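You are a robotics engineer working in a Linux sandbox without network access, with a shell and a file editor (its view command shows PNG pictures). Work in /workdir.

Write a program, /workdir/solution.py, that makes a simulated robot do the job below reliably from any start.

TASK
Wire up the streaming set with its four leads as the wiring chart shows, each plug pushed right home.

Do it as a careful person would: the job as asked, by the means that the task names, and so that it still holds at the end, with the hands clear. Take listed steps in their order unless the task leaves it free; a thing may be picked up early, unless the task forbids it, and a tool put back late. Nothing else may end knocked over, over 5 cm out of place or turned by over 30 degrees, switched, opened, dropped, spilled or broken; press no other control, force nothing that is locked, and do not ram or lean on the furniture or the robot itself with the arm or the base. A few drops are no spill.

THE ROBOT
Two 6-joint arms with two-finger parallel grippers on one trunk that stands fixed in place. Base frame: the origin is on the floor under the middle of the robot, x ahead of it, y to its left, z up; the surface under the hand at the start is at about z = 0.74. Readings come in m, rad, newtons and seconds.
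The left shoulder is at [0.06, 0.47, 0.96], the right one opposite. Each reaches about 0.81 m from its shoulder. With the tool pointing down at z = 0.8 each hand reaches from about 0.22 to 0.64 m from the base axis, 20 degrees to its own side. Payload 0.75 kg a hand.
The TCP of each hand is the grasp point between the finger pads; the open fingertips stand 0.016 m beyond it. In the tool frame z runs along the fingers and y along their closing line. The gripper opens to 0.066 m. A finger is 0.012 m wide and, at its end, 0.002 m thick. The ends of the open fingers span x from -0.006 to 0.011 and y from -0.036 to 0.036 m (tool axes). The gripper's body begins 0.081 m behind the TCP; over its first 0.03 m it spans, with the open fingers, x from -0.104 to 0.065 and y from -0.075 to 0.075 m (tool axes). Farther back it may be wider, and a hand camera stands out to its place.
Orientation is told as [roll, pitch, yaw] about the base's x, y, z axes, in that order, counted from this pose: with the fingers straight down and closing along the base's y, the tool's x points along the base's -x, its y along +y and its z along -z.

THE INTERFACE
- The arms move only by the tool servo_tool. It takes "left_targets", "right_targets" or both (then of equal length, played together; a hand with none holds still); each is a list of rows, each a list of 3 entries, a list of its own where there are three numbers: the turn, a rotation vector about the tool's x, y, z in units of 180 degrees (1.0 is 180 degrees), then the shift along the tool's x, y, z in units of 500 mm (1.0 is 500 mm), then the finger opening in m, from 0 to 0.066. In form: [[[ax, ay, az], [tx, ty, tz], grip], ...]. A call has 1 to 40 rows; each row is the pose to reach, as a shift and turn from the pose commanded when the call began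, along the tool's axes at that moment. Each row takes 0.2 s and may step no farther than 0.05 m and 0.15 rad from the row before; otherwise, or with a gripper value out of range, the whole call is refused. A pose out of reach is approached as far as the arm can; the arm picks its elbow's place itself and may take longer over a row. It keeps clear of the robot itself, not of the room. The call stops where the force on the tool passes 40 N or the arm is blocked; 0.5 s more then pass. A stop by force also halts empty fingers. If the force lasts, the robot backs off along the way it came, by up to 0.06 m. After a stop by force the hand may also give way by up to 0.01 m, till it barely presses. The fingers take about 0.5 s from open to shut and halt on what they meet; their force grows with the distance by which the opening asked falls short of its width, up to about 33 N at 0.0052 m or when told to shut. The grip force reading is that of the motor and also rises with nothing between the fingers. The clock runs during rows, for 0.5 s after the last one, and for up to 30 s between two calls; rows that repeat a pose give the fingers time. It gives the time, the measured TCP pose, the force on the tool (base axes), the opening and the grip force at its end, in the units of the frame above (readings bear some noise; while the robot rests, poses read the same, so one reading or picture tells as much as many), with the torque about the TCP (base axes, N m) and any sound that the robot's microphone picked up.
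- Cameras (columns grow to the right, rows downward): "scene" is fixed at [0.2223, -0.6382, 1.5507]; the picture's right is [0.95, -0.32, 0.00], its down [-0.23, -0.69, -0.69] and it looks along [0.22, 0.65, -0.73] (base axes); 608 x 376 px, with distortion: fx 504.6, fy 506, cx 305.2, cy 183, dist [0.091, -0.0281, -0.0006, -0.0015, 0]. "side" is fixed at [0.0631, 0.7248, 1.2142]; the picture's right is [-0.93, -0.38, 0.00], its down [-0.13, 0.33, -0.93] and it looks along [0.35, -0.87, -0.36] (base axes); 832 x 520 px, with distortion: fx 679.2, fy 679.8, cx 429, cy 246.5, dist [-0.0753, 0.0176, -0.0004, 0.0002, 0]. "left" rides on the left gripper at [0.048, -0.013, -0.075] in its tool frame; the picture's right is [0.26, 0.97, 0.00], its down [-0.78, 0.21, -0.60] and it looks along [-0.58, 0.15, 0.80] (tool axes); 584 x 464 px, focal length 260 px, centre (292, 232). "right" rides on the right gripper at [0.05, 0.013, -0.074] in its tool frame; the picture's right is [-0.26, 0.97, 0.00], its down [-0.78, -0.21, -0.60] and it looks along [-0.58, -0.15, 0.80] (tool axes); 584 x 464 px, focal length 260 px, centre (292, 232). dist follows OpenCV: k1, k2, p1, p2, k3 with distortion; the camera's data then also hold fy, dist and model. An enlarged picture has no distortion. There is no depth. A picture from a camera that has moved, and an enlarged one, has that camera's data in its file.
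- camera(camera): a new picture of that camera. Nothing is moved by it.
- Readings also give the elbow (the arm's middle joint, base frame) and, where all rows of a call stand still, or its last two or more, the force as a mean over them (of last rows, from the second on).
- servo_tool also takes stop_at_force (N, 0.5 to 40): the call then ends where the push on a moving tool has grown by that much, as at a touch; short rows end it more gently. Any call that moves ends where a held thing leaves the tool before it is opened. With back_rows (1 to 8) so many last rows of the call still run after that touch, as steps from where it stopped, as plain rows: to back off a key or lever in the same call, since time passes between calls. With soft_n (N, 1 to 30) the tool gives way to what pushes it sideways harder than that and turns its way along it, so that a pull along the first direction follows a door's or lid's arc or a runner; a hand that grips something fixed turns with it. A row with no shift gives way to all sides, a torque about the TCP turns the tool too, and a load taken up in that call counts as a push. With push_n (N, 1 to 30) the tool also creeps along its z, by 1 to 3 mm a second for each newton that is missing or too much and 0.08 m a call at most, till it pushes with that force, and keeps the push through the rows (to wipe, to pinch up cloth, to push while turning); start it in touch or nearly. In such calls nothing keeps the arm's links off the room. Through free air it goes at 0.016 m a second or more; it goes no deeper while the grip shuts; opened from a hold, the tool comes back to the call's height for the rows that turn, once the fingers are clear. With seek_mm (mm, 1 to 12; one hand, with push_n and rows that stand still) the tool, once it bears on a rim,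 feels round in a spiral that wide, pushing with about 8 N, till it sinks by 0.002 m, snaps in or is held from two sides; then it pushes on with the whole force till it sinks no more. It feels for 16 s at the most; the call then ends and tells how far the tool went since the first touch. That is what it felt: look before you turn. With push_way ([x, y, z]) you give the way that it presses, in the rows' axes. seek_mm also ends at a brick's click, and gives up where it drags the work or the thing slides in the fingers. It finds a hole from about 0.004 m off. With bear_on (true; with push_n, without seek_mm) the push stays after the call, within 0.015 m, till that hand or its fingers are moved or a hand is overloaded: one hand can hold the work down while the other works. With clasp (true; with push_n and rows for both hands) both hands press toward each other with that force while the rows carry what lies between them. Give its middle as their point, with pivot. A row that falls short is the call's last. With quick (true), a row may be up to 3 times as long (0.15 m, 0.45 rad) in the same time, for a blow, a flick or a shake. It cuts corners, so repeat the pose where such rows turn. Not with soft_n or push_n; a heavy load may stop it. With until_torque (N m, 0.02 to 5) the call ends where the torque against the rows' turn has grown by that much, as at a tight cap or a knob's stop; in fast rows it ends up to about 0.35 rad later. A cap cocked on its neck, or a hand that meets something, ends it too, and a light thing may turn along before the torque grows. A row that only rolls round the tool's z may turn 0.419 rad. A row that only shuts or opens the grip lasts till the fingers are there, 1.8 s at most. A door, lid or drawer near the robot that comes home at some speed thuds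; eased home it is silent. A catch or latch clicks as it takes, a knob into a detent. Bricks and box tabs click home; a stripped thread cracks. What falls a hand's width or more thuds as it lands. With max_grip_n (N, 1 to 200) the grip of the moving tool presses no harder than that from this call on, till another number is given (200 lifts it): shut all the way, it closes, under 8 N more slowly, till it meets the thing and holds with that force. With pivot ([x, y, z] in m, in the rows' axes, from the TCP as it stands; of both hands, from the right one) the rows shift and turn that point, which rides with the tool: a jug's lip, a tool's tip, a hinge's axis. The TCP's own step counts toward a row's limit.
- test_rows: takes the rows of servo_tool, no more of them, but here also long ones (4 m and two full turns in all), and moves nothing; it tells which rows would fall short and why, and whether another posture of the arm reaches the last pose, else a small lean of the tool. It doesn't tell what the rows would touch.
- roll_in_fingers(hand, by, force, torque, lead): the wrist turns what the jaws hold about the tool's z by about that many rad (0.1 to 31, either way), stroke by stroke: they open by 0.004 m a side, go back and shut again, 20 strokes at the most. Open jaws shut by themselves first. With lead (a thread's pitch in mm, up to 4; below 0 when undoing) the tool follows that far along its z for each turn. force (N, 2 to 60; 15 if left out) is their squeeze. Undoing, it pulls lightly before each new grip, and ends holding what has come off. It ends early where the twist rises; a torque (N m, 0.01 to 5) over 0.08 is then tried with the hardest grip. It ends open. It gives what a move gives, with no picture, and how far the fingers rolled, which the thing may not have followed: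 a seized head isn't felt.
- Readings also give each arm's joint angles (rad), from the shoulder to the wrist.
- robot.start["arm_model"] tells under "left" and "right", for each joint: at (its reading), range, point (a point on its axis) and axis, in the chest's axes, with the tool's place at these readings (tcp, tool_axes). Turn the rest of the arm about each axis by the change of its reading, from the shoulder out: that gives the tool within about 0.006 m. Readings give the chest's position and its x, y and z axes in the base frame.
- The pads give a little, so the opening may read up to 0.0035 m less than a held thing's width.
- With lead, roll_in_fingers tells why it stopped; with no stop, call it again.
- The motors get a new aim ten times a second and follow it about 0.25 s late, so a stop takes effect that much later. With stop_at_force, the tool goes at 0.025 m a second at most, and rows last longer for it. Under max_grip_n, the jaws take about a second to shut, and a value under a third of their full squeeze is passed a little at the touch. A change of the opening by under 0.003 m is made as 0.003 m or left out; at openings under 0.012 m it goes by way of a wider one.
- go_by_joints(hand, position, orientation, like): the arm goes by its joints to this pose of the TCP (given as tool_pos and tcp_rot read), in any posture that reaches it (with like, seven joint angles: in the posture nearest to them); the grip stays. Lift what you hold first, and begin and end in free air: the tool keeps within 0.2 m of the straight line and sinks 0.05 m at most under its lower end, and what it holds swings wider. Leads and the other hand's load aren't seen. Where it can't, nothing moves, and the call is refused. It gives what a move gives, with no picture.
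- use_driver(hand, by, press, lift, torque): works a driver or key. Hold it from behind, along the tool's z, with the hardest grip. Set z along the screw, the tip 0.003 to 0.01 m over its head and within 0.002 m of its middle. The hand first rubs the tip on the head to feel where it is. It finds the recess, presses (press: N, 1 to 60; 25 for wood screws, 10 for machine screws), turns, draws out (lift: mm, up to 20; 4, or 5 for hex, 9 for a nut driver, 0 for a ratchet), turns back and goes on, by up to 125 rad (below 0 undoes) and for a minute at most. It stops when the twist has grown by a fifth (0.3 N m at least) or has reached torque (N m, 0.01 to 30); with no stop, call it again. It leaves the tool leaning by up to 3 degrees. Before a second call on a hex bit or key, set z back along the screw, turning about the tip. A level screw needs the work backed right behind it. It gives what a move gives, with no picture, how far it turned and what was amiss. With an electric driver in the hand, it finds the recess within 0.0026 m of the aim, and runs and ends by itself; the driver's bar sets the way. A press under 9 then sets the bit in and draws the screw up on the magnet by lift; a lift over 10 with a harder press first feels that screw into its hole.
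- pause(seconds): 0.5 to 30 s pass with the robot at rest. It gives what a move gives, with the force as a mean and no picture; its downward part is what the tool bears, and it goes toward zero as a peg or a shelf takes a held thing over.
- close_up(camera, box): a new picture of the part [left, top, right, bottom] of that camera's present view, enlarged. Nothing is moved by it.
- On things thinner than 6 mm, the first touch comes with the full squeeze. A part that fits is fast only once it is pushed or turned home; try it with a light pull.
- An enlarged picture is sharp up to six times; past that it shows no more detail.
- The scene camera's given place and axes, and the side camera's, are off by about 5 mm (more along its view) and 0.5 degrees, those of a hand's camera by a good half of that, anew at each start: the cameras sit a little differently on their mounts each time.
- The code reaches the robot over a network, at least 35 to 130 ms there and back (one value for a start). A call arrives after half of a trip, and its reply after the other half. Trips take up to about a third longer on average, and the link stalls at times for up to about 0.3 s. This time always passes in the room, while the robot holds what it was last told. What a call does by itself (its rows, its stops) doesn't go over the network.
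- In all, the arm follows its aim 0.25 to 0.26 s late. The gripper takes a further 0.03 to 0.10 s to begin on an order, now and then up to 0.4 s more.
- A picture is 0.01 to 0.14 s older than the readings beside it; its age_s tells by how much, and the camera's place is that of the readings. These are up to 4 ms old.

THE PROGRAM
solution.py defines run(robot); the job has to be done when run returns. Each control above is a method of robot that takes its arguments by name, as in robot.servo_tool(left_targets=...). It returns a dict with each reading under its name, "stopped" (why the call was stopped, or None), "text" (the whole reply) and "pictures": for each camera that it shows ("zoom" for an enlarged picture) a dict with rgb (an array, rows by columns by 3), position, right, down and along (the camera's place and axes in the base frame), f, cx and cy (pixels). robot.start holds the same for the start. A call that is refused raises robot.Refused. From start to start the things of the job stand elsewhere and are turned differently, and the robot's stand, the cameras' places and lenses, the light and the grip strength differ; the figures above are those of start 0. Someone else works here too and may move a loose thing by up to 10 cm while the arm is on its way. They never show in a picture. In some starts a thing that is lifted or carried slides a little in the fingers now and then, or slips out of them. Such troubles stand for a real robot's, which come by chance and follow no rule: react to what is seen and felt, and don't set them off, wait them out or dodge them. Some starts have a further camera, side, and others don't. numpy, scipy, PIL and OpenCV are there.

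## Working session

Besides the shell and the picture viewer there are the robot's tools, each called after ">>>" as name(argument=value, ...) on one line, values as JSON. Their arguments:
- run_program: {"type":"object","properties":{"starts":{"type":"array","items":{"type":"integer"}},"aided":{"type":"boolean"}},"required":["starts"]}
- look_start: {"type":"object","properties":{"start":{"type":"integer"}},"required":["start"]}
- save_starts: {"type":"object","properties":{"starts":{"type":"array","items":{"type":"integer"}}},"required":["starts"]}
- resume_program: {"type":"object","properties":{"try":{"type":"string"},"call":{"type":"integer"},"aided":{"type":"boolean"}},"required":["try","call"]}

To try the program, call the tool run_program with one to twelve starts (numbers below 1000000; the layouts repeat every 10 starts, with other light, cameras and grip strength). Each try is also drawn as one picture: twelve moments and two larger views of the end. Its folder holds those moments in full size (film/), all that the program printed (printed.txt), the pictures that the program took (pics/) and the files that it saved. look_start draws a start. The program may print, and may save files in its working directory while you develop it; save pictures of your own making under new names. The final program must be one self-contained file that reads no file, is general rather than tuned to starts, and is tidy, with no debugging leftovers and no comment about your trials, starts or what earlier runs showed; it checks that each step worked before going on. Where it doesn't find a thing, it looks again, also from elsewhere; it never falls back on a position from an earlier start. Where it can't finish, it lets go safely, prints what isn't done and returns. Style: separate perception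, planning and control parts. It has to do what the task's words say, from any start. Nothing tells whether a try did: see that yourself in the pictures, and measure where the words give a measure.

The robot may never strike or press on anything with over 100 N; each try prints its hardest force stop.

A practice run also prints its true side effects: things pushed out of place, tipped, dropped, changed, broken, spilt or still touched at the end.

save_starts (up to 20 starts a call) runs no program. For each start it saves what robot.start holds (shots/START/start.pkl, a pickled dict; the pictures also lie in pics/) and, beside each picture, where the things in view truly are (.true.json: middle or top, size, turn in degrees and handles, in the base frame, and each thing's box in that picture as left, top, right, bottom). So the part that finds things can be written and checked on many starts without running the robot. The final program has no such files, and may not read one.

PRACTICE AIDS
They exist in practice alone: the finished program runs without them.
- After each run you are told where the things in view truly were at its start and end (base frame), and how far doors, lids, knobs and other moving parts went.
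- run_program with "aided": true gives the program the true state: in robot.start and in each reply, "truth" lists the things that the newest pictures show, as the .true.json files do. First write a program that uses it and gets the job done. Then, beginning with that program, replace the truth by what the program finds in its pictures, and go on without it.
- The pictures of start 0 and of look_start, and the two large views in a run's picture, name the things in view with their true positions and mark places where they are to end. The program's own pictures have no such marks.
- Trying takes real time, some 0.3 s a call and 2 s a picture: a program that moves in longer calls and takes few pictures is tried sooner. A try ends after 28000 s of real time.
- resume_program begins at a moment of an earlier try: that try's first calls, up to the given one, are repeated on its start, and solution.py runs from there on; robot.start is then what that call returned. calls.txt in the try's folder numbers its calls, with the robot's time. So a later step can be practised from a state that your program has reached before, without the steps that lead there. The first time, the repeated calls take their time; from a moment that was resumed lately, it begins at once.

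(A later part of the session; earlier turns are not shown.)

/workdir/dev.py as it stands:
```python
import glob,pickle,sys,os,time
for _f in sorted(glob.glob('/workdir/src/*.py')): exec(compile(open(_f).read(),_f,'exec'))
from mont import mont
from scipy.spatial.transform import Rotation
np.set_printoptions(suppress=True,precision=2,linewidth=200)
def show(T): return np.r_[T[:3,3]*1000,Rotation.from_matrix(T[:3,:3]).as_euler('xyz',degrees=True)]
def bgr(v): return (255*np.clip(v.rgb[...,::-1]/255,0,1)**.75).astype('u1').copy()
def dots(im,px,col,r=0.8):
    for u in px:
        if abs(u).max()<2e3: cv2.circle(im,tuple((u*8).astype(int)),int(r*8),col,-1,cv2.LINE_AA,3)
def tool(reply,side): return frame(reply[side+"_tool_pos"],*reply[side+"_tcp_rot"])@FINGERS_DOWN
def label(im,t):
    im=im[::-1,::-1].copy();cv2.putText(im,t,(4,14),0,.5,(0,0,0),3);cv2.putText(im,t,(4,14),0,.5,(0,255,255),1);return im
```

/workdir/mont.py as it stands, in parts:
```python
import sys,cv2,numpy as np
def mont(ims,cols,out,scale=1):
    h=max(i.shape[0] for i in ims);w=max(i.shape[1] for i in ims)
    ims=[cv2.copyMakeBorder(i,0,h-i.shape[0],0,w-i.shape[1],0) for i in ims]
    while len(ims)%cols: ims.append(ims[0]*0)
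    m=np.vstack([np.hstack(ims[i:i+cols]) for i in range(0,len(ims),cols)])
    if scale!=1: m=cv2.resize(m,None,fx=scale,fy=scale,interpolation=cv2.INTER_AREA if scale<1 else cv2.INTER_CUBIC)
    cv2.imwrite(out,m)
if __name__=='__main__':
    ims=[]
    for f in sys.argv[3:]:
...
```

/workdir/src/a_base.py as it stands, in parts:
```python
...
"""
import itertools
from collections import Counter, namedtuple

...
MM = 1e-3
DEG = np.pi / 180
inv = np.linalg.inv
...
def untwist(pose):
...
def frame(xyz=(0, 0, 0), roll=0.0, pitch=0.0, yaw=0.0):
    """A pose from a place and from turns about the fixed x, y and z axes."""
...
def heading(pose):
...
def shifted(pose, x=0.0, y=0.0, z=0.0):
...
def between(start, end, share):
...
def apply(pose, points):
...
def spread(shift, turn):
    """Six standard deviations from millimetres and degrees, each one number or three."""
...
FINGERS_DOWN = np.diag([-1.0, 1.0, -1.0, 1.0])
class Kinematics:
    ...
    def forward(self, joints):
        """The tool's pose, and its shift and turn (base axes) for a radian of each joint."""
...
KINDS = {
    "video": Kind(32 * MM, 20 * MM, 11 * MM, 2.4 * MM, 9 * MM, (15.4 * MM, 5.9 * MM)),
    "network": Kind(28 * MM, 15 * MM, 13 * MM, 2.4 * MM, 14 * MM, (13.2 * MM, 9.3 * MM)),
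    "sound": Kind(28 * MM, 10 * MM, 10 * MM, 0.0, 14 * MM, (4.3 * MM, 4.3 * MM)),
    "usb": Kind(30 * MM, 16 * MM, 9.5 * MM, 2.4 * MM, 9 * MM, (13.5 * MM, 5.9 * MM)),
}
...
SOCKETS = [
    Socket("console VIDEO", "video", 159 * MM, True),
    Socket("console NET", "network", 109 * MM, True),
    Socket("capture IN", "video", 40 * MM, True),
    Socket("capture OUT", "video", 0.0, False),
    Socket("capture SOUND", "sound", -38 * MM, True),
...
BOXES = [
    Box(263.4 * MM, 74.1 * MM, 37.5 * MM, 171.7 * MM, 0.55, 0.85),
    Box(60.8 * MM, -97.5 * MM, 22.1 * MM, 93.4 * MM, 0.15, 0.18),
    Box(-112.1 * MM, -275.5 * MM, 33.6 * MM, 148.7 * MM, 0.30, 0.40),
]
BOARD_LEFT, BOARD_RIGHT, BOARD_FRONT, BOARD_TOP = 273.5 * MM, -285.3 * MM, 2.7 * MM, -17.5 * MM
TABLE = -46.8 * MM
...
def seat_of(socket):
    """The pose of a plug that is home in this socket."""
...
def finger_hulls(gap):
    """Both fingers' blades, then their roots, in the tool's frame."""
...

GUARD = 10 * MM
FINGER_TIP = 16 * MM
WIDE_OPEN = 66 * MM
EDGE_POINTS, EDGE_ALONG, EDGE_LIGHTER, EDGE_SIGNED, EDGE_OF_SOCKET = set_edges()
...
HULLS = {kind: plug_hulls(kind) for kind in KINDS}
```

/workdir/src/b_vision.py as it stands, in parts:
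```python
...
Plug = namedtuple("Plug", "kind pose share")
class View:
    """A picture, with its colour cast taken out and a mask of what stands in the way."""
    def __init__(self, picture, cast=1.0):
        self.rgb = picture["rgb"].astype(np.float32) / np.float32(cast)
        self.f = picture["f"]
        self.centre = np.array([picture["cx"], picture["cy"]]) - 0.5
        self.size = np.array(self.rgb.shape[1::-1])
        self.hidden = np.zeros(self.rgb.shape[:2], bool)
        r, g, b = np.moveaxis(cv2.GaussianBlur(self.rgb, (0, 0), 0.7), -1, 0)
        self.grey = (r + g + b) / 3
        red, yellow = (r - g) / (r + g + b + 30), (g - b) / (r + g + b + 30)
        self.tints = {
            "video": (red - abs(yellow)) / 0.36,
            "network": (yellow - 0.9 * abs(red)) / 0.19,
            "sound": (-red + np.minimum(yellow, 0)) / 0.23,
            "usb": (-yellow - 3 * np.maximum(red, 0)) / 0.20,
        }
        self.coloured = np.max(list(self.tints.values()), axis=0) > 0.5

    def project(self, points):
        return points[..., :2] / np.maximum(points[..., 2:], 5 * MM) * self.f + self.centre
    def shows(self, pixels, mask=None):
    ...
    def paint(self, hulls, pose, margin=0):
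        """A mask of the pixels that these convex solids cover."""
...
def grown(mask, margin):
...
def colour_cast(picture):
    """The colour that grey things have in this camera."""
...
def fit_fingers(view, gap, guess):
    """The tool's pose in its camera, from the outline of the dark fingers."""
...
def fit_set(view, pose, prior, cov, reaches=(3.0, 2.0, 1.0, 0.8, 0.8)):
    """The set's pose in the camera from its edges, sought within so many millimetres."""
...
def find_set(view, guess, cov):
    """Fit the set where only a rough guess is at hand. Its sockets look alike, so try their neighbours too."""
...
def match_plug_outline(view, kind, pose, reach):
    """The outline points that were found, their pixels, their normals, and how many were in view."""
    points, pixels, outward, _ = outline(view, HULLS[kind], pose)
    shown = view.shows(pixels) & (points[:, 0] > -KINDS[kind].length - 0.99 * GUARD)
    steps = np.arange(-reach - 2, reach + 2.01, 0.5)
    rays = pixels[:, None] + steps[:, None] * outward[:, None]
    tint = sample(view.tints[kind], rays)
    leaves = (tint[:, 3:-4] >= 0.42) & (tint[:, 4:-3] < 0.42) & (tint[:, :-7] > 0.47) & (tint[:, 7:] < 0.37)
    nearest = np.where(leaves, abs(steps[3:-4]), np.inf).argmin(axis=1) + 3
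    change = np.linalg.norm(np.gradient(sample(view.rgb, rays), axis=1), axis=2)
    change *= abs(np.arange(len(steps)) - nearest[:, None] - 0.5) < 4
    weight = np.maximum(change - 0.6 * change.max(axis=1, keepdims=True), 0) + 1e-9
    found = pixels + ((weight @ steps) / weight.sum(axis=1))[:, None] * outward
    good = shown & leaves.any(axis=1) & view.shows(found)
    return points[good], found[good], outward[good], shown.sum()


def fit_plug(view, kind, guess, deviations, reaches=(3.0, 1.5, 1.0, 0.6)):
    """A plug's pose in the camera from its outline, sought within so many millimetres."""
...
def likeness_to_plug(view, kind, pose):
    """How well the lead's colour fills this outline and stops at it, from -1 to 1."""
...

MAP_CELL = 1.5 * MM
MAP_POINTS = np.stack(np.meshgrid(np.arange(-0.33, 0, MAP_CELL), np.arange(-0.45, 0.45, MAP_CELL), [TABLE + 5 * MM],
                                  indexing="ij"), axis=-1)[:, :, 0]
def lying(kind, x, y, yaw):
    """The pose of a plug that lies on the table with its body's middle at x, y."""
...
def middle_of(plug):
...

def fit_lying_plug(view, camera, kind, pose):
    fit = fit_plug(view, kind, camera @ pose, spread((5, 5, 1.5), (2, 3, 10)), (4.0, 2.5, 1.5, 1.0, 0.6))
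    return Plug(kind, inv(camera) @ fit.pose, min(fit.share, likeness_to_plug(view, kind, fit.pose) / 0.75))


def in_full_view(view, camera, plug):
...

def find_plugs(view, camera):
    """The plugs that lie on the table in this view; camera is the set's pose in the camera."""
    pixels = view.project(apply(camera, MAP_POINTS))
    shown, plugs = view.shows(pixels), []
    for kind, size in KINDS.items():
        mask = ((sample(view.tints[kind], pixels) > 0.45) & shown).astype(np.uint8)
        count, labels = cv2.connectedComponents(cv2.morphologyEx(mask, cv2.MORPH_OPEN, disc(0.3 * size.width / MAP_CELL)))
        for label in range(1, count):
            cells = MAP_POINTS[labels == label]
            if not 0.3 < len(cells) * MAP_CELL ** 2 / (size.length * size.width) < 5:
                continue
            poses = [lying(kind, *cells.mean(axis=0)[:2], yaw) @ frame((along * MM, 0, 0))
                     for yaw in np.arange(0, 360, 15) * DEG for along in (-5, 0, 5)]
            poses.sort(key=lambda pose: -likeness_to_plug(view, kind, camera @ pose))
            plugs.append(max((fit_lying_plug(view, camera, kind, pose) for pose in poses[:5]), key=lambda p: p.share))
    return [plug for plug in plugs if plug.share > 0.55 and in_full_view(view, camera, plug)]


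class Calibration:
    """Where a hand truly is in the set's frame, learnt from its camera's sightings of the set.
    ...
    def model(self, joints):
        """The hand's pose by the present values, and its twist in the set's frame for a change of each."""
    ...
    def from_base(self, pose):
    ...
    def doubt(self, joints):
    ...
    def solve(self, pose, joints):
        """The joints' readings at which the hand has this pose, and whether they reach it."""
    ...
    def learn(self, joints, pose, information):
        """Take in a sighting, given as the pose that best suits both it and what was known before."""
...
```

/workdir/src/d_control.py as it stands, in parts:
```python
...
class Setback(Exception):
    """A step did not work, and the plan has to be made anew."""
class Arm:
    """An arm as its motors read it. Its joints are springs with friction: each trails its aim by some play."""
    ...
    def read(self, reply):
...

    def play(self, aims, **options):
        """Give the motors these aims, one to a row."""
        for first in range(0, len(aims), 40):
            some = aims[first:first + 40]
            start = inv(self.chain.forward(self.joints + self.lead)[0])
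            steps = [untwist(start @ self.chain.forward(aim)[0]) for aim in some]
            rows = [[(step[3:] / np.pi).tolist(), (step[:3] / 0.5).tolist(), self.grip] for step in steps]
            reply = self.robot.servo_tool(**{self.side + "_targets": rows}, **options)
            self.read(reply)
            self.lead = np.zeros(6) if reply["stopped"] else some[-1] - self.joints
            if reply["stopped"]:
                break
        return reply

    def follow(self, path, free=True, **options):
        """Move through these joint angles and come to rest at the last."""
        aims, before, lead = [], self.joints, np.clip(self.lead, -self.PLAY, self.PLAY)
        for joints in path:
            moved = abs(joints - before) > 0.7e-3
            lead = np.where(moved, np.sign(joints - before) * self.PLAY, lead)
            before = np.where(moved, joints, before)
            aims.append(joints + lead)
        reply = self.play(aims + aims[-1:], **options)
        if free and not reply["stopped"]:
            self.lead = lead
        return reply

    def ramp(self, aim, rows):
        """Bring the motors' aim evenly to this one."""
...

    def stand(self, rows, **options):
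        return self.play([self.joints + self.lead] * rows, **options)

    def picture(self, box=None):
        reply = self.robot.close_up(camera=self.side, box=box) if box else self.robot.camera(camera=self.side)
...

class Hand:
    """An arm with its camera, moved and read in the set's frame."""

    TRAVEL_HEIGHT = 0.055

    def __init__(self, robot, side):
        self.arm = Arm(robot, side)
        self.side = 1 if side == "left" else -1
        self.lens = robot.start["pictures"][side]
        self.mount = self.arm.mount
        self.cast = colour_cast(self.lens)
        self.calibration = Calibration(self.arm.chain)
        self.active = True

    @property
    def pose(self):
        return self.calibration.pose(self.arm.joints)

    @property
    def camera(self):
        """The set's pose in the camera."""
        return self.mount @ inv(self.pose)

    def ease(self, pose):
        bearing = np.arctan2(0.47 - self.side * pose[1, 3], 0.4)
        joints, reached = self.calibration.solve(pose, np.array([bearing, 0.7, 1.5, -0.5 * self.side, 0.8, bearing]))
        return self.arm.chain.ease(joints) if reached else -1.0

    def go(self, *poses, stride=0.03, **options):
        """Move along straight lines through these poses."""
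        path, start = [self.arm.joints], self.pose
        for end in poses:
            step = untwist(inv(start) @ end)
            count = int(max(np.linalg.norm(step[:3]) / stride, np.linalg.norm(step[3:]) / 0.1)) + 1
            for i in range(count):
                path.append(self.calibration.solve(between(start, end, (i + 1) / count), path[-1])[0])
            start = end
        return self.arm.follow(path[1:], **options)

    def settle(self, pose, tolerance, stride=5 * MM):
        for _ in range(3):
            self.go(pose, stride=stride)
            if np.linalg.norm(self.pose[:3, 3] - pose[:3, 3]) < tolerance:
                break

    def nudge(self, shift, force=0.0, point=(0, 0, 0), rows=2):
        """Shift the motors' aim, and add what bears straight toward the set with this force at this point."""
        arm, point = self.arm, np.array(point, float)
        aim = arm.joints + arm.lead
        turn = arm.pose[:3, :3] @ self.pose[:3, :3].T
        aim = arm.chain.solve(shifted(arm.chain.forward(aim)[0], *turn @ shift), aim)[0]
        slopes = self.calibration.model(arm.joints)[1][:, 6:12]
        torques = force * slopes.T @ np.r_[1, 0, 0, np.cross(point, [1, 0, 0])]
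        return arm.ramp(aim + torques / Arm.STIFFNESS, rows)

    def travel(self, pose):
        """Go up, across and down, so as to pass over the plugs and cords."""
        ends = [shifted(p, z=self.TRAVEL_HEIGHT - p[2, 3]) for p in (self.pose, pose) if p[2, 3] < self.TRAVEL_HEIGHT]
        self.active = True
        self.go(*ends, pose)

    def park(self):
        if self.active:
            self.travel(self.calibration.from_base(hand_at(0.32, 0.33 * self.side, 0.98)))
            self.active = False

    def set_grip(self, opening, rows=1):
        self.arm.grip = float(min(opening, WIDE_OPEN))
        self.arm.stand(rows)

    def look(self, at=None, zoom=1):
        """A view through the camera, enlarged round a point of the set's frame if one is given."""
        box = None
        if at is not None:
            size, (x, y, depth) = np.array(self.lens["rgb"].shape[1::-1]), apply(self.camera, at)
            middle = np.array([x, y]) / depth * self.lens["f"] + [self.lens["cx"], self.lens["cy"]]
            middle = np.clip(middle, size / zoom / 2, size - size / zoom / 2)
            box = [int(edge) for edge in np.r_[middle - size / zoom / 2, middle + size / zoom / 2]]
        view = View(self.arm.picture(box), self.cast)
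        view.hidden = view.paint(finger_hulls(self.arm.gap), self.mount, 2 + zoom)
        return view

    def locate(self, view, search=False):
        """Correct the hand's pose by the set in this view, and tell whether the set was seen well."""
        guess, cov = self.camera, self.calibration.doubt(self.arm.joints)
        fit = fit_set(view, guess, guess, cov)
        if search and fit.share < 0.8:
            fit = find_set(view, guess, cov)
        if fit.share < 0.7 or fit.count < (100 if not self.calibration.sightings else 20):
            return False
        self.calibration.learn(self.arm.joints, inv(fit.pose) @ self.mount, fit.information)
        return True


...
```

View /workdir/v/a.png

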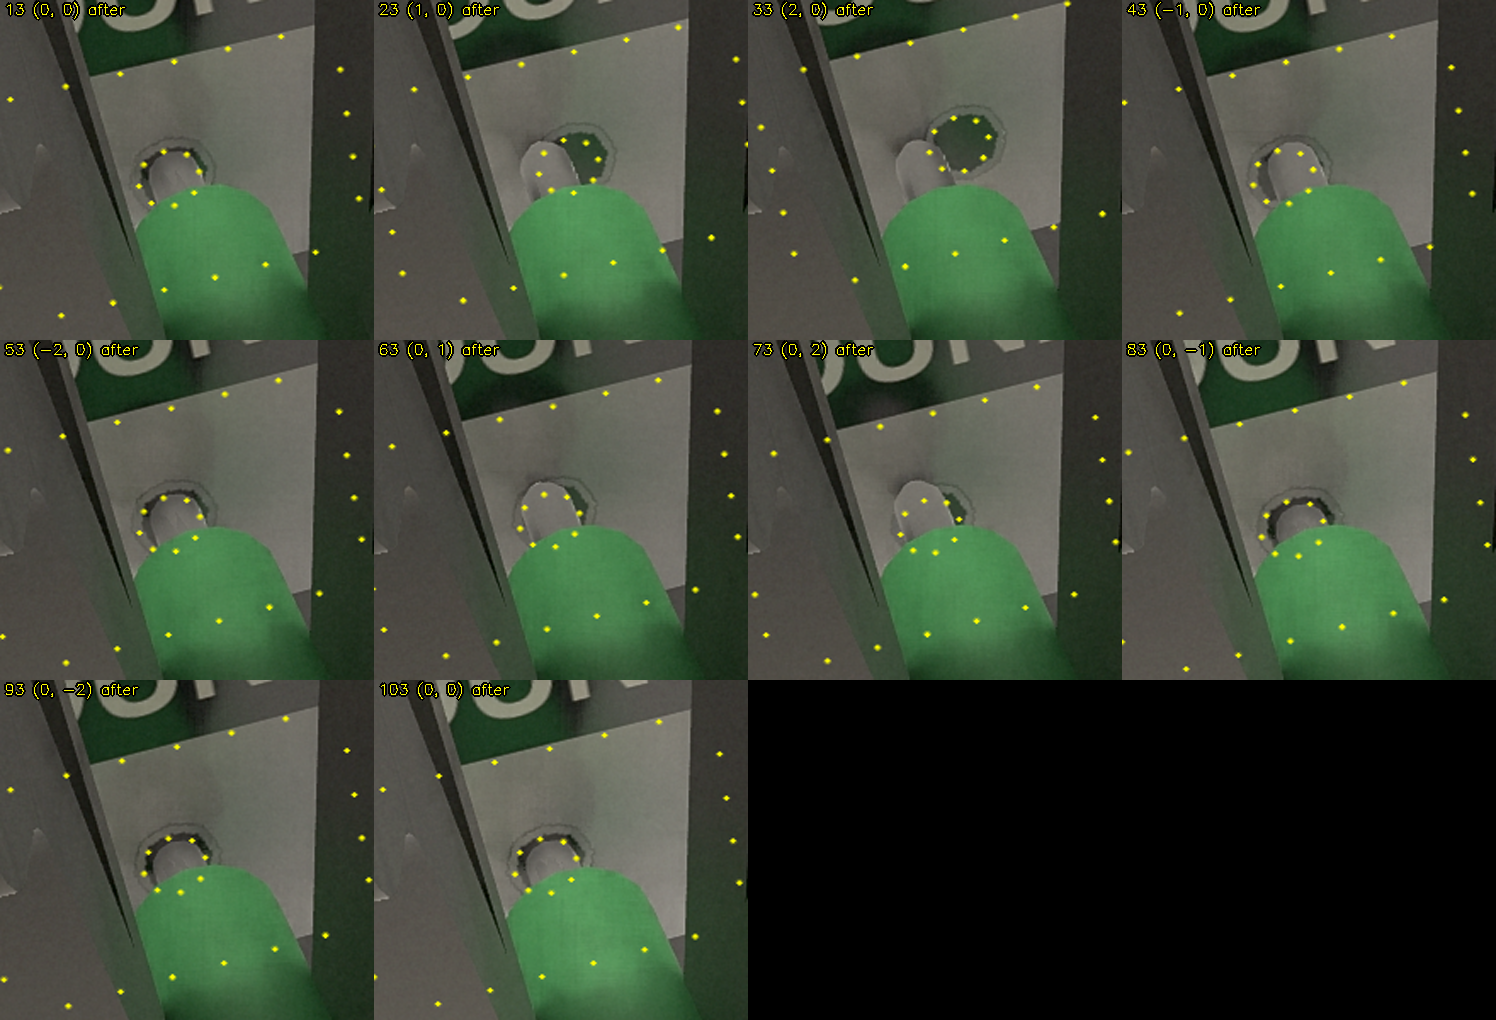

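```bash
cd /workdir; ls shots/0; python3 - <<'EOF'
import json,glob
for s in range(10):
    seen={}
    for f in glob.glob(f'shots/{s}/**/*.true.json',recursive=True)+glob.glob(f'shots/{s+10}/**/*.true.json',recursive=True):
        d=json.load(open(f));d=d if isinstance(d,list) else d.get('things',d)
        for t in d:
            if 'plug' in t['name']: seen[(t['name'][0],round(t['centre'][1],2))]=(t['name'][0],t['centre'],t.get('yaw'))
    y0={1:-.122,2:.028}.get(s,-.022)
    print(s,' '.join(f"{k}({(c[0]-.495)*1e3:.0f},{(c[1]-y0)*1e3:.0f},{y+90:.0f})" for k,c,y in sorted(seen.values(),key=lambda e:-e[1][1])))
EOF
python3 mont.py 4 0.62 $(for s in 0 1 2 3 4 5 6 7 8 9; do ls shots/$s/pics/*_right.png shots/$s/*right.png 2>/dev/null | head -1; done)
```

```text
pics
start.pkl
0 v(-106,187,5) v(-101,131,5) n(-43,52,-14) n(-57,-3,-14) s(-87,-49,6) s(-59,-90,11) u(-71,-156,-18) u(-99,-204,-20)
1 v(-116,199,15) v(-101,145,15) n(-108,95,6) n(-102,39,6) s(-87,-72,37) s(-53,-117,37) u(-68,-214,22) u(-47,-266,22)
2 v(-59,278,-4) v(-59,277,-4) v(-63,222,-4) n(-76,85,-16) n(-91,31,-16) s(-105,-52,3) s(-101,-108,3) u(-110,-167,7) u(-103,-223,7)
3 v(-92,163,3) v(-89,107,3) n(-87,54,3) n(-84,0,-6) s(-82,-52,-4) s(-84,-108,-8) u(-57,-224,-25) u(-80,-275,-25)
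4 v(-91,244,-19) v(-109,191,-19) n(-93,39,3) n(-90,-17,3) s(-52,-54,-2) s(-78,-96,8) u(-87,-147,-25) u(-88,-201,-21)
5 v(-61,248,15) v(-47,194,15) n(-92,100,11) n(-81,45,11) s(-95,-95,26) s(-71,-145,26) u(-88,-229,16) u(-73,-283,16)
6 v(-91,240,7) v(-85,185,7) n(-92,59,-4) n(-96,3,-4) s(-68,-51,7) s(-57,-107,9) u(-119,-172,-27) u(-147,-218,-31)
7 v(-72,227,-6) v(-78,171,-6) n(-136,70,33) n(-105,23,33) s(-73,-60,21) s(-53,-113,21) u(-83,-212,16) u(-67,-266,16)
8 v(-71,215,0) v(-71,159,0) n(-80,118,12) n(-68,63,11) s(-94,-43,172) s(-131,-76,134) u(-75,-176,-11) u(-86,-230,-11)
9 v(-54,181,15) v(-63,130,20) n(-75,68,-11) n(-74,25,-6) s(-78,-38,-10) s(-87,-94,-10) u(-64,-231,-27) u(-90,-281,-27)
```

```bash
cd /workdir; python3 - <<'EOF'
s=open('src/a_base.py').read()
s=s.replace('''import itertools
from collections''','''import functools
import itertools
from collections''')
s=s.replace('11 * MM, 2.4 * MM, 9 * MM,','11 * MM, 2.4 * MM, 7.5 * MM,').replace('13 * MM, 2.4 * MM, 14 * MM,','13 * MM, 2.4 * MM, 13.5 * MM,').replace('0.0, 14 * MM,','0.0, 13.6 * MM,').replace('9.5 * MM, 2.4 * MM, 9 * MM,','9.5 * MM, 2.4 * MM, 8.3 * MM,')
s=s.replace('''GUARD = 10 * MM
FINGER_TIP = 16 * MM
''','''def finger_points(gap):
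    """Points all over both fingers' blades, in the tool's frame."""
    points = []
    for blade in finger_hulls(gap)[:2]:
        end, root = blade[:4], blade[[5, 4, 6, 8]]
        for up, across, out in itertools.product(np.linspace(0, 1, 14), np.linspace(0, 1, 5), (0, 0.5, 1)):
            points.append(np.outer([1 - out, out], [1 - across, across]).ravel() @ (end + up * (root - end)))
    return np.array(points)


GUARD = 10 * MM
FINGER_TIP = 16 * MM
FINGER_END = 4.8 * MM
''')
open('src/a_base.py','w').write(s)

s=open('src/b_vision.py').read()
s=s.replace('''        self.coloured = np.max(list(self.tints.values()), axis=0) > 0.5
''','''        self.coloured = np.max(list(self.tints.values()), axis=0) > 0.5
        self.foreign = {kind: grown(self.coloured & (tint < 0.1), 2) for kind, tint in self.tints.items()}
''')
s=s.replace('''    shown = view.shows(pixels) & (points[:, 0] > -KINDS[kind].length - 0.99 * GUARD)
    steps''','''    shown = view.shows(pixels) & (points[:, 0] > -KINDS[kind].length - 0.99 * GUARD)
    crossed = shown & ~view.shows(pixels - outward, view.foreign[kind])
    steps''')
s=s.replace('''    good = shown & leaves.any(axis=1) & view.shows(found)
    return points[good], found[good], outward[good], shown.sum()''','''    good = shown & ~crossed & leaves.any(axis=1) & view.shows(found)
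    return points[good], found[good], outward[good], shown.sum() - 0.7 * crossed.sum()''')
s=s.replace('''MAP_CELL = 1.5 * MM''','''def best_plug_fit(view, kind, poses, deviations):
    """The fit from the first of these poses or, if that is poor, from the likeliest of them."""
    fits = [fit_plug(view, kind, poses[0], deviations)]
    if fits[0].share < 0.8:
        poses = sorted(poses, key=lambda pose: -likeness_to_plug(view, kind, pose))
        fits += [fit_plug(view, kind, pose, deviations) for pose in poses[:5]]
    return max(fits, key=lambda fit: fit.count)


def find_held_plug(view, kind, guess):
    """A plug between the fingers, where it may have slid and tipped."""
    middle = frame((-KINDS[kind].length / 2, 0, 0))
    slides = itertools.product(np.arange(-12, 13, 3) * MM, np.arange(-6, 4, 3) * MM, np.arange(-32, 33, 8) * DEG)
    poses = [guess @ middle @ frame((x, 0, z), pitch=pitch) @ inv(middle) for x, z, pitch in slides]
    return best_plug_fit(view, kind, [guess] + poses, spread((3, 1, 3), (2, 8, 2)))


def stand_off(view, camera, socket):
    """How far the plug in this socket stands off from home, or None if there is no plug."""
    seat = camera @ seat_of(socket)
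    poses = [seat @ frame((-x, 0, 0), pitch=pitch * DEG)
             for x in np.arange(0, KINDS[socket.kind].tongue, 2 * MM) for pitch in (0, -8)]
    fit = best_plug_fit(view, socket.kind, poses, spread((3, 0.4, 0.4), (2, 4, 2)))
    return -(inv(seat) @ fit.pose)[0, 3] if fit.share > 0.5 else None


MAP_CELL = 1.5 * MM''')
s=s.replace('''def find_plugs(view, camera):
    """The plugs that lie on the table in this view; camera is the set's pose in the camera."""
    pixels = view.project(apply(camera, MAP_POINTS))
    shown, plugs = view.shows(pixels), []
''','''def find_plugs(view, camera, known):
    """The plugs that lie on the table in this view, best first; camera is the set's pose in the camera."""
    pixels = view.project(apply(camera, MAP_POINTS))
    shown = view.shows(pixels)
    plugs = [fit_lying_plug(view, camera, old.kind, old.pose) for old in known if in_full_view(view, camera, old)]
''')
s=s.replace('''            if not 0.3 < len(cells) * MAP_CELL ** 2 / (size.length * size.width) < 5:
                continue
''','''            placed = Plug(kind, lying(kind, *cells.mean(axis=0)[:2], 0), 0)
            if not 0.25 < len(cells) * MAP_CELL ** 2 / (size.length * size.width) < 5 or any(
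                    plug.share > 0.85 and same_plug(plug, placed) for plug in plugs):
                continue
''')
s=s.replace('''    return [plug for plug in plugs if plug.share > 0.55 and in_full_view(view, camera, plug)]
''','''    return distinct(plug for plug in plugs if plug.share > 0.55 and in_full_view(view, camera, plug))
''')
s=s.replace('''def fit_lying_plug(''','''def same_plug(one, other):
    apart = np.linalg.norm(middle_of(one) - middle_of(other))
    return one.kind == other.kind and apart < KINDS[one.kind].width


def distinct(plugs):
    """These plugs, best first, without those that are second sightings."""
    kept = []
    for plug in sorted(plugs, key=lambda plug: -plug.share):
        if not any(same_plug(plug, other) for other in kept):
            kept.append(plug)
    return kept


def fit_lying_plug(''')
open('src/b_vision.py','w').write(s)
EOF
cat > src/c_plan.py <<'EOF'


# ======================================================================================================
# Planning
# ======================================================================================================

Grasp = namedtuple("Grasp", "hand pose opening width")
Job = namedtuple("Job", "plug grasp socket place")
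PITCHES = np.array([27, 22, 32, 17, 12]) * DEG
FINGER_POINTS = finger_points(0.0)
CORD = 4.5 * MM


def hand_at(x, y, z, pitch=0.0, yaw=0.0):
    """A hand's pose, with its fingers leaning forward from straight down by the pitch."""
    return frame((x, y, z), pitch=-pitch, yaw=yaw) @ FINGERS_DOWN


def backed(pose, distance):
    """A hand's pose, drawn back along its fingers."""
    return pose @ frame((0, 0, -distance))


def grasp_pose(kind, behind, pitch):
    """The hand's pose in a lying plug's frame, with the finger ends so far behind its front and just off the table."""
    height = 0.8 * MM + FINGER_END * np.sin(pitch) - KINDS[kind].height / 2
    return backed(hand_at(-behind, 0, height, pitch), FINGER_TIP)


def solids(plugs):
    """What the fingers must keep clear of, as blocks: each a pose and two opposite corners."""
    blocks = [(np.eye(4), (0, box.right, TABLE), (box.depth, box.left, box.top)) for box in BOXES]
    blocks.append((np.eye(4), (BOARD_FRONT, BOARD_RIGHT, TABLE), (BOXES[0].depth, BOARD_LEFT, BOARD_TOP)))
    for plug in plugs:
        size = KINDS[plug.kind]
        half = np.array([size.width, size.height]) / 2
        blocks.append((plug.pose, (-size.length - GUARD, *-half), (size.tongue, *half)))
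    return blocks


def fingers_clear(pose, opening, blocks):
    """Whether fingers with this opening can come in along their length to this pose."""
    points = FINGER_POINTS + np.sign(FINGER_POINTS) * [0, opening / 2, 0]
    points = np.vstack([apply(backed(pose, distance), points) for distance in (0, 0.02, 0.04)])
    for place, low, high in blocks:
        local = apply(inv(place), points)
        if ((local > np.array(low) - MM) & (local < np.array(high) + MM)).all(axis=1).any():
            return False
    return True


def fit_to_push(hand, socket, held):
    """Whether a plug that sits like this in the fingers can be pushed home in this socket."""
    size, pose = KINDS[socket.kind], seat_of(socket) @ inv(held)
    x, _, z = apply(inv(held), [0, 0, FINGER_TIP])
    firm = x > 4 * MM - size.length and z < 0.8 * MM
    return firm and fingers_clear(pose, size.width, solids([])) and hand.ease(pose) > 1


def possible_grasps(hands, plug, blocks, holds, pitches):
    """The ways to take a plug, best first. A hold is a distance behind its front with the width there."""
    for (behind, width), room, pitch in itertools.product(holds, (14 * MM, 8 * MM), pitches):
        pose = grasp_pose(plug.kind, behind, pitch)
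        able = [hand for hand in hands if hand.ease(plug.pose @ pose) > 1]
        if able and fingers_clear(plug.pose @ pose, width + room, blocks):
            yield from (Grasp(hand, pose, width + room, width) for hand in able)


def grasp_for(hands, plug, socket, blocks):
    """A grasp by which a hand can both take this plug and push it into this socket, or None."""
    size = KINDS[plug.kind]
    hands = sorted(hands, key=lambda hand: -hand.ease(seat_of(socket) @ grasp_pose(plug.kind, 0, PITCHES[0])))
    for grasp in possible_grasps(hands, plug, blocks, [(size.length / 2, size.width)], PITCHES):
        if grasp.hand.ease(seat_of(socket) @ grasp.pose) > 1.25:
            return grasp
    return None


def nearness(distance, close, far):
    return float(np.clip((far - abs(distance)) / (far - close), 0, 1))


def free_places(plug, loose, filled):
    """Where a plug could be laid down in front of the set, best first."""
    def cost(place):
        x, y, yaw = place
        crowd = sum(nearness(np.hypot((x - middle_of(other)[0]) / 2, y - middle_of(other)[1]), 0.02, 0.04) for other in loose)
        shade = sum(nearness(y - socket.y, 0.015, 0.04) for socket in filled)
        return 3 * crowd + shade + np.linalg.norm(middle_of(plug)[:2] - (x, y)) / 0.08 + abs(yaw)

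    places = itertools.product((-0.075, -0.1, -0.13), np.arange(-0.3, 0.3, 0.01), (0, -0.25, 0.25))
    return [lying(plug.kind, *place) for place in sorted(places, key=cost)[:240]]


def plan_move(hands, plug, socket, loose, filled, blocks):
    """A job that lays an awkward plug where it can be taken for its socket, or else nearer to that socket."""
    size = KINDS[plug.kind]
    holds = [(size.length / 2, size.width), (size.length - 5 * MM, size.width), (size.length + GUARD + 6 * MM, CORD)]
    places = free_places(plug, loose, filled)
    grasps = list(itertools.islice(possible_grasps(hands, plug, blocks, holds, [*PITCHES, 40 * DEG, 0]), 12))
    for place in places if grasps else []:
        if grasp_for(hands, plug._replace(pose=place), socket, blocks):
            for grasp in grasps:
                pose = place @ grasp.pose
                if grasp.hand.ease(pose) > 1 and fingers_clear(pose, grasp.opening, blocks):
                    return Job(plug, grasp, None, place)
    return None


def plan_job(hands, loose, sockets, filled, setbacks):
    """The first job of the order in which plugged-in leads lie least in the way of the loose plugs."""
    fixed = [Plug(socket.kind, seat_of(socket), 1) for socket in filled]
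    others = [loose[:i] + loose[i + 1:] for i in range(len(loose))]
    pairs = [(i, socket) for i, plug in enumerate(loose) for socket in sockets if socket.kind == plug.kind]
    grasps = {(i, socket): grasp_for(hands, loose[i], socket, solids([])) for i, socket in pairs}
    ys = [middle_of(plug)[1] for plug in loose]

    @functools.lru_cache(None)
    def cost(pair, done):
        """What this job and the best order of the others cost, once some are done."""
        (i, socket), taken, used = pair, {i for i, _ in done}, {socket for _, socket in done}
        rest = [(j, other) for j, other in pairs if j not in taken | {i} and other not in used | {socket}]
        own = 2.0 * (grasps[pair] is None)
        own += sum(nearness(ys[i] - other.y, 0.015, 0.045) for other in used | set(filled))
        own += sum(0.25 for j in {j for j, _ in rest} if (ys[j] - ys[i]) * (ys[j] - socket.y) < 0)
        own += sum(0.4 for j, other in rest if other.kind == socket.kind and (ys[j] - ys[i]) * (other.y - socket.y) < 0)
        return own + min((cost(other, done | {pair}) for other in rest), default=0)

    def first_cost(pair):
        idle = grasps[pair] is None or not grasps[pair].hand.active
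        return cost(pair, frozenset()) + 0.6 * setbacks[pair[1]] + 0.1 * idle

    for i, socket in sorted(pairs, key=first_cost):
        blocks = solids(fixed + others[i])
        grasp = grasp_for(hands, loose[i], socket, blocks)
        job = Job(loose[i], grasp, socket, None) if grasp else plan_move(hands, loose[i], socket, others[i], filled, blocks)
        if job:
            return job
    return None
EOF
python3 - <<'EOF'
s=open('/workdir/src/d_control.py').read()
a=s.index('class Hand:')
s=s[:a]+'''class Hand:
    """An arm with its camera, moved and read in the set's frame."""

    TRAVEL_HEIGHT = 0.042

    def __init__(self, robot, side):
        self.arm = Arm(robot, side)
        self.side = 1 if side == "left" else -1
        self.lens = robot.start["pictures"][side]
        self.mount = self.arm.mount
        self.cast = colour_cast(self.lens)
        self.calibration = Calibration(self.arm.chain)
        self.active = True
        self.eases = {}

    @property
    def pose(self):
        return self.calibration.pose(self.arm.joints)

    @property
    def camera(self):
        """The set's pose in the camera."""
        return self.mount @ inv(self.pose)

    def ease(self, pose):
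        """How easily the hand takes this pose; 1 is just enough."""
        key = np.round(pose, 4).tobytes()
        if key not in self.eases:
            bearing = np.arctan2(0.47 - self.side * pose[1, 3], 0.4)
            usual = np.array([bearing, 0.7, 1.5, -0.5 * self.side, 0.8, bearing])
            joints, reached = self.calibration.solve(pose, usual)
            self.eases[key] = self.arm.chain.ease(joints) if reached else -1.0
        return self.eases[key]

    def go(self, *poses, stride=0.03):
        """Move along straight lines through these poses."""
        path, start = [self.arm.joints], self.pose
        for end in poses:
            step = untwist(inv(start) @ end)
            count = int(max(np.linalg.norm(step[:3]) / stride, np.linalg.norm(step[3:]) / 0.1)) + 1
            for i in range(count):
                path.append(self.calibration.solve(between(start, end, (i + 1) / count), path[-1])[0])
            start = end
        self.active = True
        stopped = self.arm.follow(path[1:])["stopped"]
        if stopped:
            raise Setback(stopped.split(": ")[-1].split(";")[0])

    def travel(self, pose, *onward, stride=0.03):
        """Go up, across and down, so as to pass over the plugs and cords."""
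        ends = [shifted(p, z=self.TRAVEL_HEIGHT - p[2, 3]) for p in (self.pose, pose) if p[2, 3] < self.TRAVEL_HEIGHT]
        self.go(*ends, pose, *onward, stride=stride)

    def nudge(self, shift, force=0.0, point=(0, 0, 0), rows=2):
        """Shift the motors' aim, and add to it what bears straight toward the set with this force at this point."""
        arm = self.arm
        aim = arm.joints + arm.lead
        turn = arm.pose[:3, :3] @ self.pose[:3, :3].T
        aim = arm.chain.solve(shifted(arm.chain.forward(aim)[0], *turn @ shift), aim)[0]
        slopes = self.calibration.model(arm.joints)[1][:, 6:12]
        torques = force * slopes.T @ np.r_[1, 0, 0, np.cross(point, [1, 0, 0])]
        return arm.ramp(aim + torques / Arm.STIFFNESS, rows)

    def set_grip(self, opening):
        self.arm.grip = float(min(opening, WIDE_OPEN))
        self.arm.stand(1)

    def let_go(self):
        """Stop pressing, open the fingers a little and draw them back."""
        self.arm.ramp(self.arm.joints, 3)
        self.set_grip(self.arm.gap + 12 * MM)
        self.go(backed(self.pose, max(0.03, 0.02 - self.pose[2, 3])), stride=0.01)

    def park(self):
        if self.active:
            self.travel(self.calibration.from_base(hand_at(0.32, 0.33 * self.side, 0.98)))
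            self.active = False

    def look(self, at=None, zoom=1):
        """A view through the camera, enlarged round a point of the set's frame if one is given."""
        box = None
        if at is not None:
            size, (x, y, depth) = np.array(self.lens["rgb"].shape[1::-1]), apply(self.camera, at)
            middle = np.array([x, y]) / depth * self.lens["f"] + [self.lens["cx"], self.lens["cy"]]
            middle = np.clip(middle, size / zoom / 2, size - size / zoom / 2)
            box = [int(edge) for edge in np.r_[middle - size / zoom / 2, middle + size / zoom / 2]]
        view = View(self.arm.picture(box), self.cast)
        view.hidden = view.paint(finger_hulls(self.arm.gap), self.mount, 2 + zoom)
        return view

    def locate(self, view, search=False):
        """Correct the hand's pose by the set in this view, and tell whether the set was seen well."""
        guess, cov = self.camera, self.calibration.doubt(self.arm.joints)
        fit = fit_set(view, guess, guess, cov)
        if search and fit.share < 0.8:
            fit = find_set(view, guess, cov)
        if fit.share < 0.7 or fit.count < (100 if not self.calibration.sightings else 20):
            return False
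        self.calibration.learn(self.arm.joints, inv(fit.pose) @ self.mount, fit.information)
        return True


class Hold:
    """A plug in a hand's fingers, with its pose in the tool's frame."""

    def __init__(self, hand, kind, held, width):
        self.hand, self.kind, self.held, self.width = hand, kind, held, width

    @property
    def pose(self):
        return self.hand.pose @ self.held

    @property
    def lost(self):
        return not -2.5 * MM < self.hand.arm.gap - self.width < 1.5 * MM

    def carrying(self, pose):
        """The hand's pose that gives the plug this one."""
        return pose @ inv(self.held)

    def tip(self, socket):
        """Where the tongue's tip is, counted from this socket's mouth."""
        return apply(inv(seat_of(socket)) @ self.pose, [KINDS[self.kind].tongue, 0, 0])

    def measure(self):
        """See how the plug sits in the fingers now."""
        if self.lost:
            raise Setback(f"the {self.kind} plug is not between the fingers")
        view = self.hand.look(apply(self.pose, [-12 * MM, 0, 0]), 3)
        fit = find_held_plug(view, self.kind, self.hand.mount @ self.held)
        if fit.share < 0.5:
            raise Setback(f"the {self.kind} plug is not seen between the fingers")
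        self.held = inv(self.hand.mount) @ fit.pose


class Wiring:
    """The job as a whole."""

    HOME = 1.0 * MM
    AIMS = np.array([(0, 0), (0, 0), (0, -1.2), (1.2, 0), (-1.2, 0), (0, 1.2)]) * MM

    def __init__(self, robot):
        self.robot = robot
        self.hands = [Hand(robot, side) for side in ("left", "right")]
        self.loose = []
        self.filled = {}
        self.doubtful = set()
        self.hold = None
        self.setbacks = Counter()

    @property
    def empty(self):
        return [socket for socket in SOCKETS if socket.wired and socket not in self.filled]

    @property
    def missing(self):
        return len(self.empty) - len(self.loose)

    def use(self, hand):
        for other in self.hands:
            if other is not hand:
                other.park()

    def look(self, hand, at=None, zoom=1):
        """A view in which the plugs that are in their sockets count as hidden."""
        view = hand.look(at, zoom)
        for socket in self.filled:
            view.hidden |= view.paint(HULLS[socket.kind], hand.camera @ seat_of(socket), 3 * zoom)
        return view

    # ---- Finding the set and the plugs ----

    def calibrate(self, hand):
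        self.use(hand)
        for x, y, z in ((0.36, 0.05, 0.97), (0.33, 0.15, 1.0), (0.36, -0.03, 0.94), (0.39, 0.1, 0.92)):
            hand.travel(hand.calibration.from_base(hand_at(x, y * hand.side, z, 27 * DEG)))
            picture = hand.arm.picture()
            view = View(picture, hand.cast)
            fingers = fit_fingers(view, hand.arm.gap, hand.mount)
            hand.mount = fingers.pose if fingers.share > 0.6 else hand.mount
            view.hidden = view.paint(finger_hulls(hand.arm.gap), hand.mount, 3)
            if fingers.share > 0.6 and hand.locate(view, search=True):
                break
        else:
            raise Setback("the set was not found")
        for y, pitch, yaw in ((0.03, 25, -15), (0.14, 20, -25), (0.10, 27, 15)):
            pose = hand.calibration.from_base(hand_at(0.38, y * hand.side, 0.87, pitch * DEG, yaw * hand.side * DEG))
            hand.travel(pose)
            self.observe(hand, search=True)

    def observe(self, hand, search=False):
        """Look, and bring the list of loose plugs up to date."""
        view = self.look(hand)
        hand.locate(view, search)
        found = find_plugs(view, hand.camera, self.loose)
        unseen = [old._replace(share=0.9 * old.share) for old in self.loose if not in_full_view(view, hand.camera, old)]
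        wanted, self.loose = Counter(socket.kind for socket in self.empty), []
        for plug in distinct(found + unseen):
            if wanted[plug.kind] > 0:
                wanted[plug.kind] -= 1
                self.loose.append(plug)

    def search(self):
        """Look over the table from one place after another, till no plug is missing."""
        rounds = [(-0.13, 0.16, 0, (0.05, 0.2)), (-0.2, 0.16, 0, (0.0, 0.12, 0.3)), (-0.13, 0.07, 25, (0.0, 0.08, 0.16, 0.28)),
                  (-0.28, 0.16, 0, (0.05, 0.2)), (-0.11, 0.12, 0, (0.0, 0.12, 0.34))]
        for x, z, pitch, ys in rounds:
            for hand in sorted(self.hands, key=lambda hand: not hand.active):
                poses = [hand.calibration.from_base(hand_at(0.35, y * hand.side, 0.9, pitch * DEG)) for y in ys]
                for pose in sorted(poses, key=lambda pose: abs(pose[1, 3] - hand.pose[1, 3])):
                    pose = shifted(pose, x=x - pose[0, 3], z=z - pose[2, 3])
                    if self.missing and hand.ease(pose) > 1:
                        self.use(hand)
                        hand.arm.grip = WIDE_OPEN
                        hand.travel(pose)
                        self.observe(hand)

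    def inspect(self):
        """Look at one of the doubtful sockets: is a plug in it, and is it home?"""
        def viewpoint(hand, socket):
            poses = [hand_at(-0.055, socket.y + hand.side * aside, 0.055, pitch) for aside in (0, 0.02) for pitch in PITCHES]
            return next((pose for pose in poses if hand.ease(pose) > 1), None)

        choices = [(hand, socket) for hand in self.hands for socket in self.doubtful if viewpoint(hand, socket) is not None]
        if not choices:
            self.doubtful.clear()
            return
        hand, socket = min(choices, key=lambda c: abs(c[0].pose[1, 3] - c[1].y) + (not c[0].active))
        self.use(hand)
        self.doubtful.remove(socket)
        hand.arm.grip = WIDE_OPEN
        for shift in ((0, 0, 0), (-0.025, 0.015 * hand.side, 0), (0.02, 0, 0.02)):
            hand.travel(shifted(viewpoint(hand, socket), *shift))
            hand.locate(hand.look())
            distance = stand_off(hand.look((-0.015, socket.y, 0), 3), hand.camera, socket)
            if distance is not None:
                self.filled[socket] = distance
                return
        self.filled.pop(socket, None)

    # ---- Taking a plug and laying it down ----

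    def close_on(self, plug, grasp):
        hand, goal = grasp.hand, plug.pose @ grasp.pose
        for allowed in (1, 1.5, 2.5):
            hand.go(goal, stride=5 * MM)
            if (abs(hand.pose - goal)[:3, 3] < allowed * np.array([2.5, 2.5, 1.2]) * MM).all():
                break
        else:
            hand.go(backed(hand.pose, 0.04), stride=0.01)
            raise Setback(f"the fingers did not get round the {plug.kind} plug")
        held = inv(hand.pose) @ plug.pose
        held[1, 3] = 0
        self.hold = Hold(hand, plug.kind, held, grasp.width)
        hand.set_grip(0.0)
        if self.hold.lost:
            raise Setback(f"the fingers did not close on the {plug.kind} plug")

    def take(self, plug, grasp):
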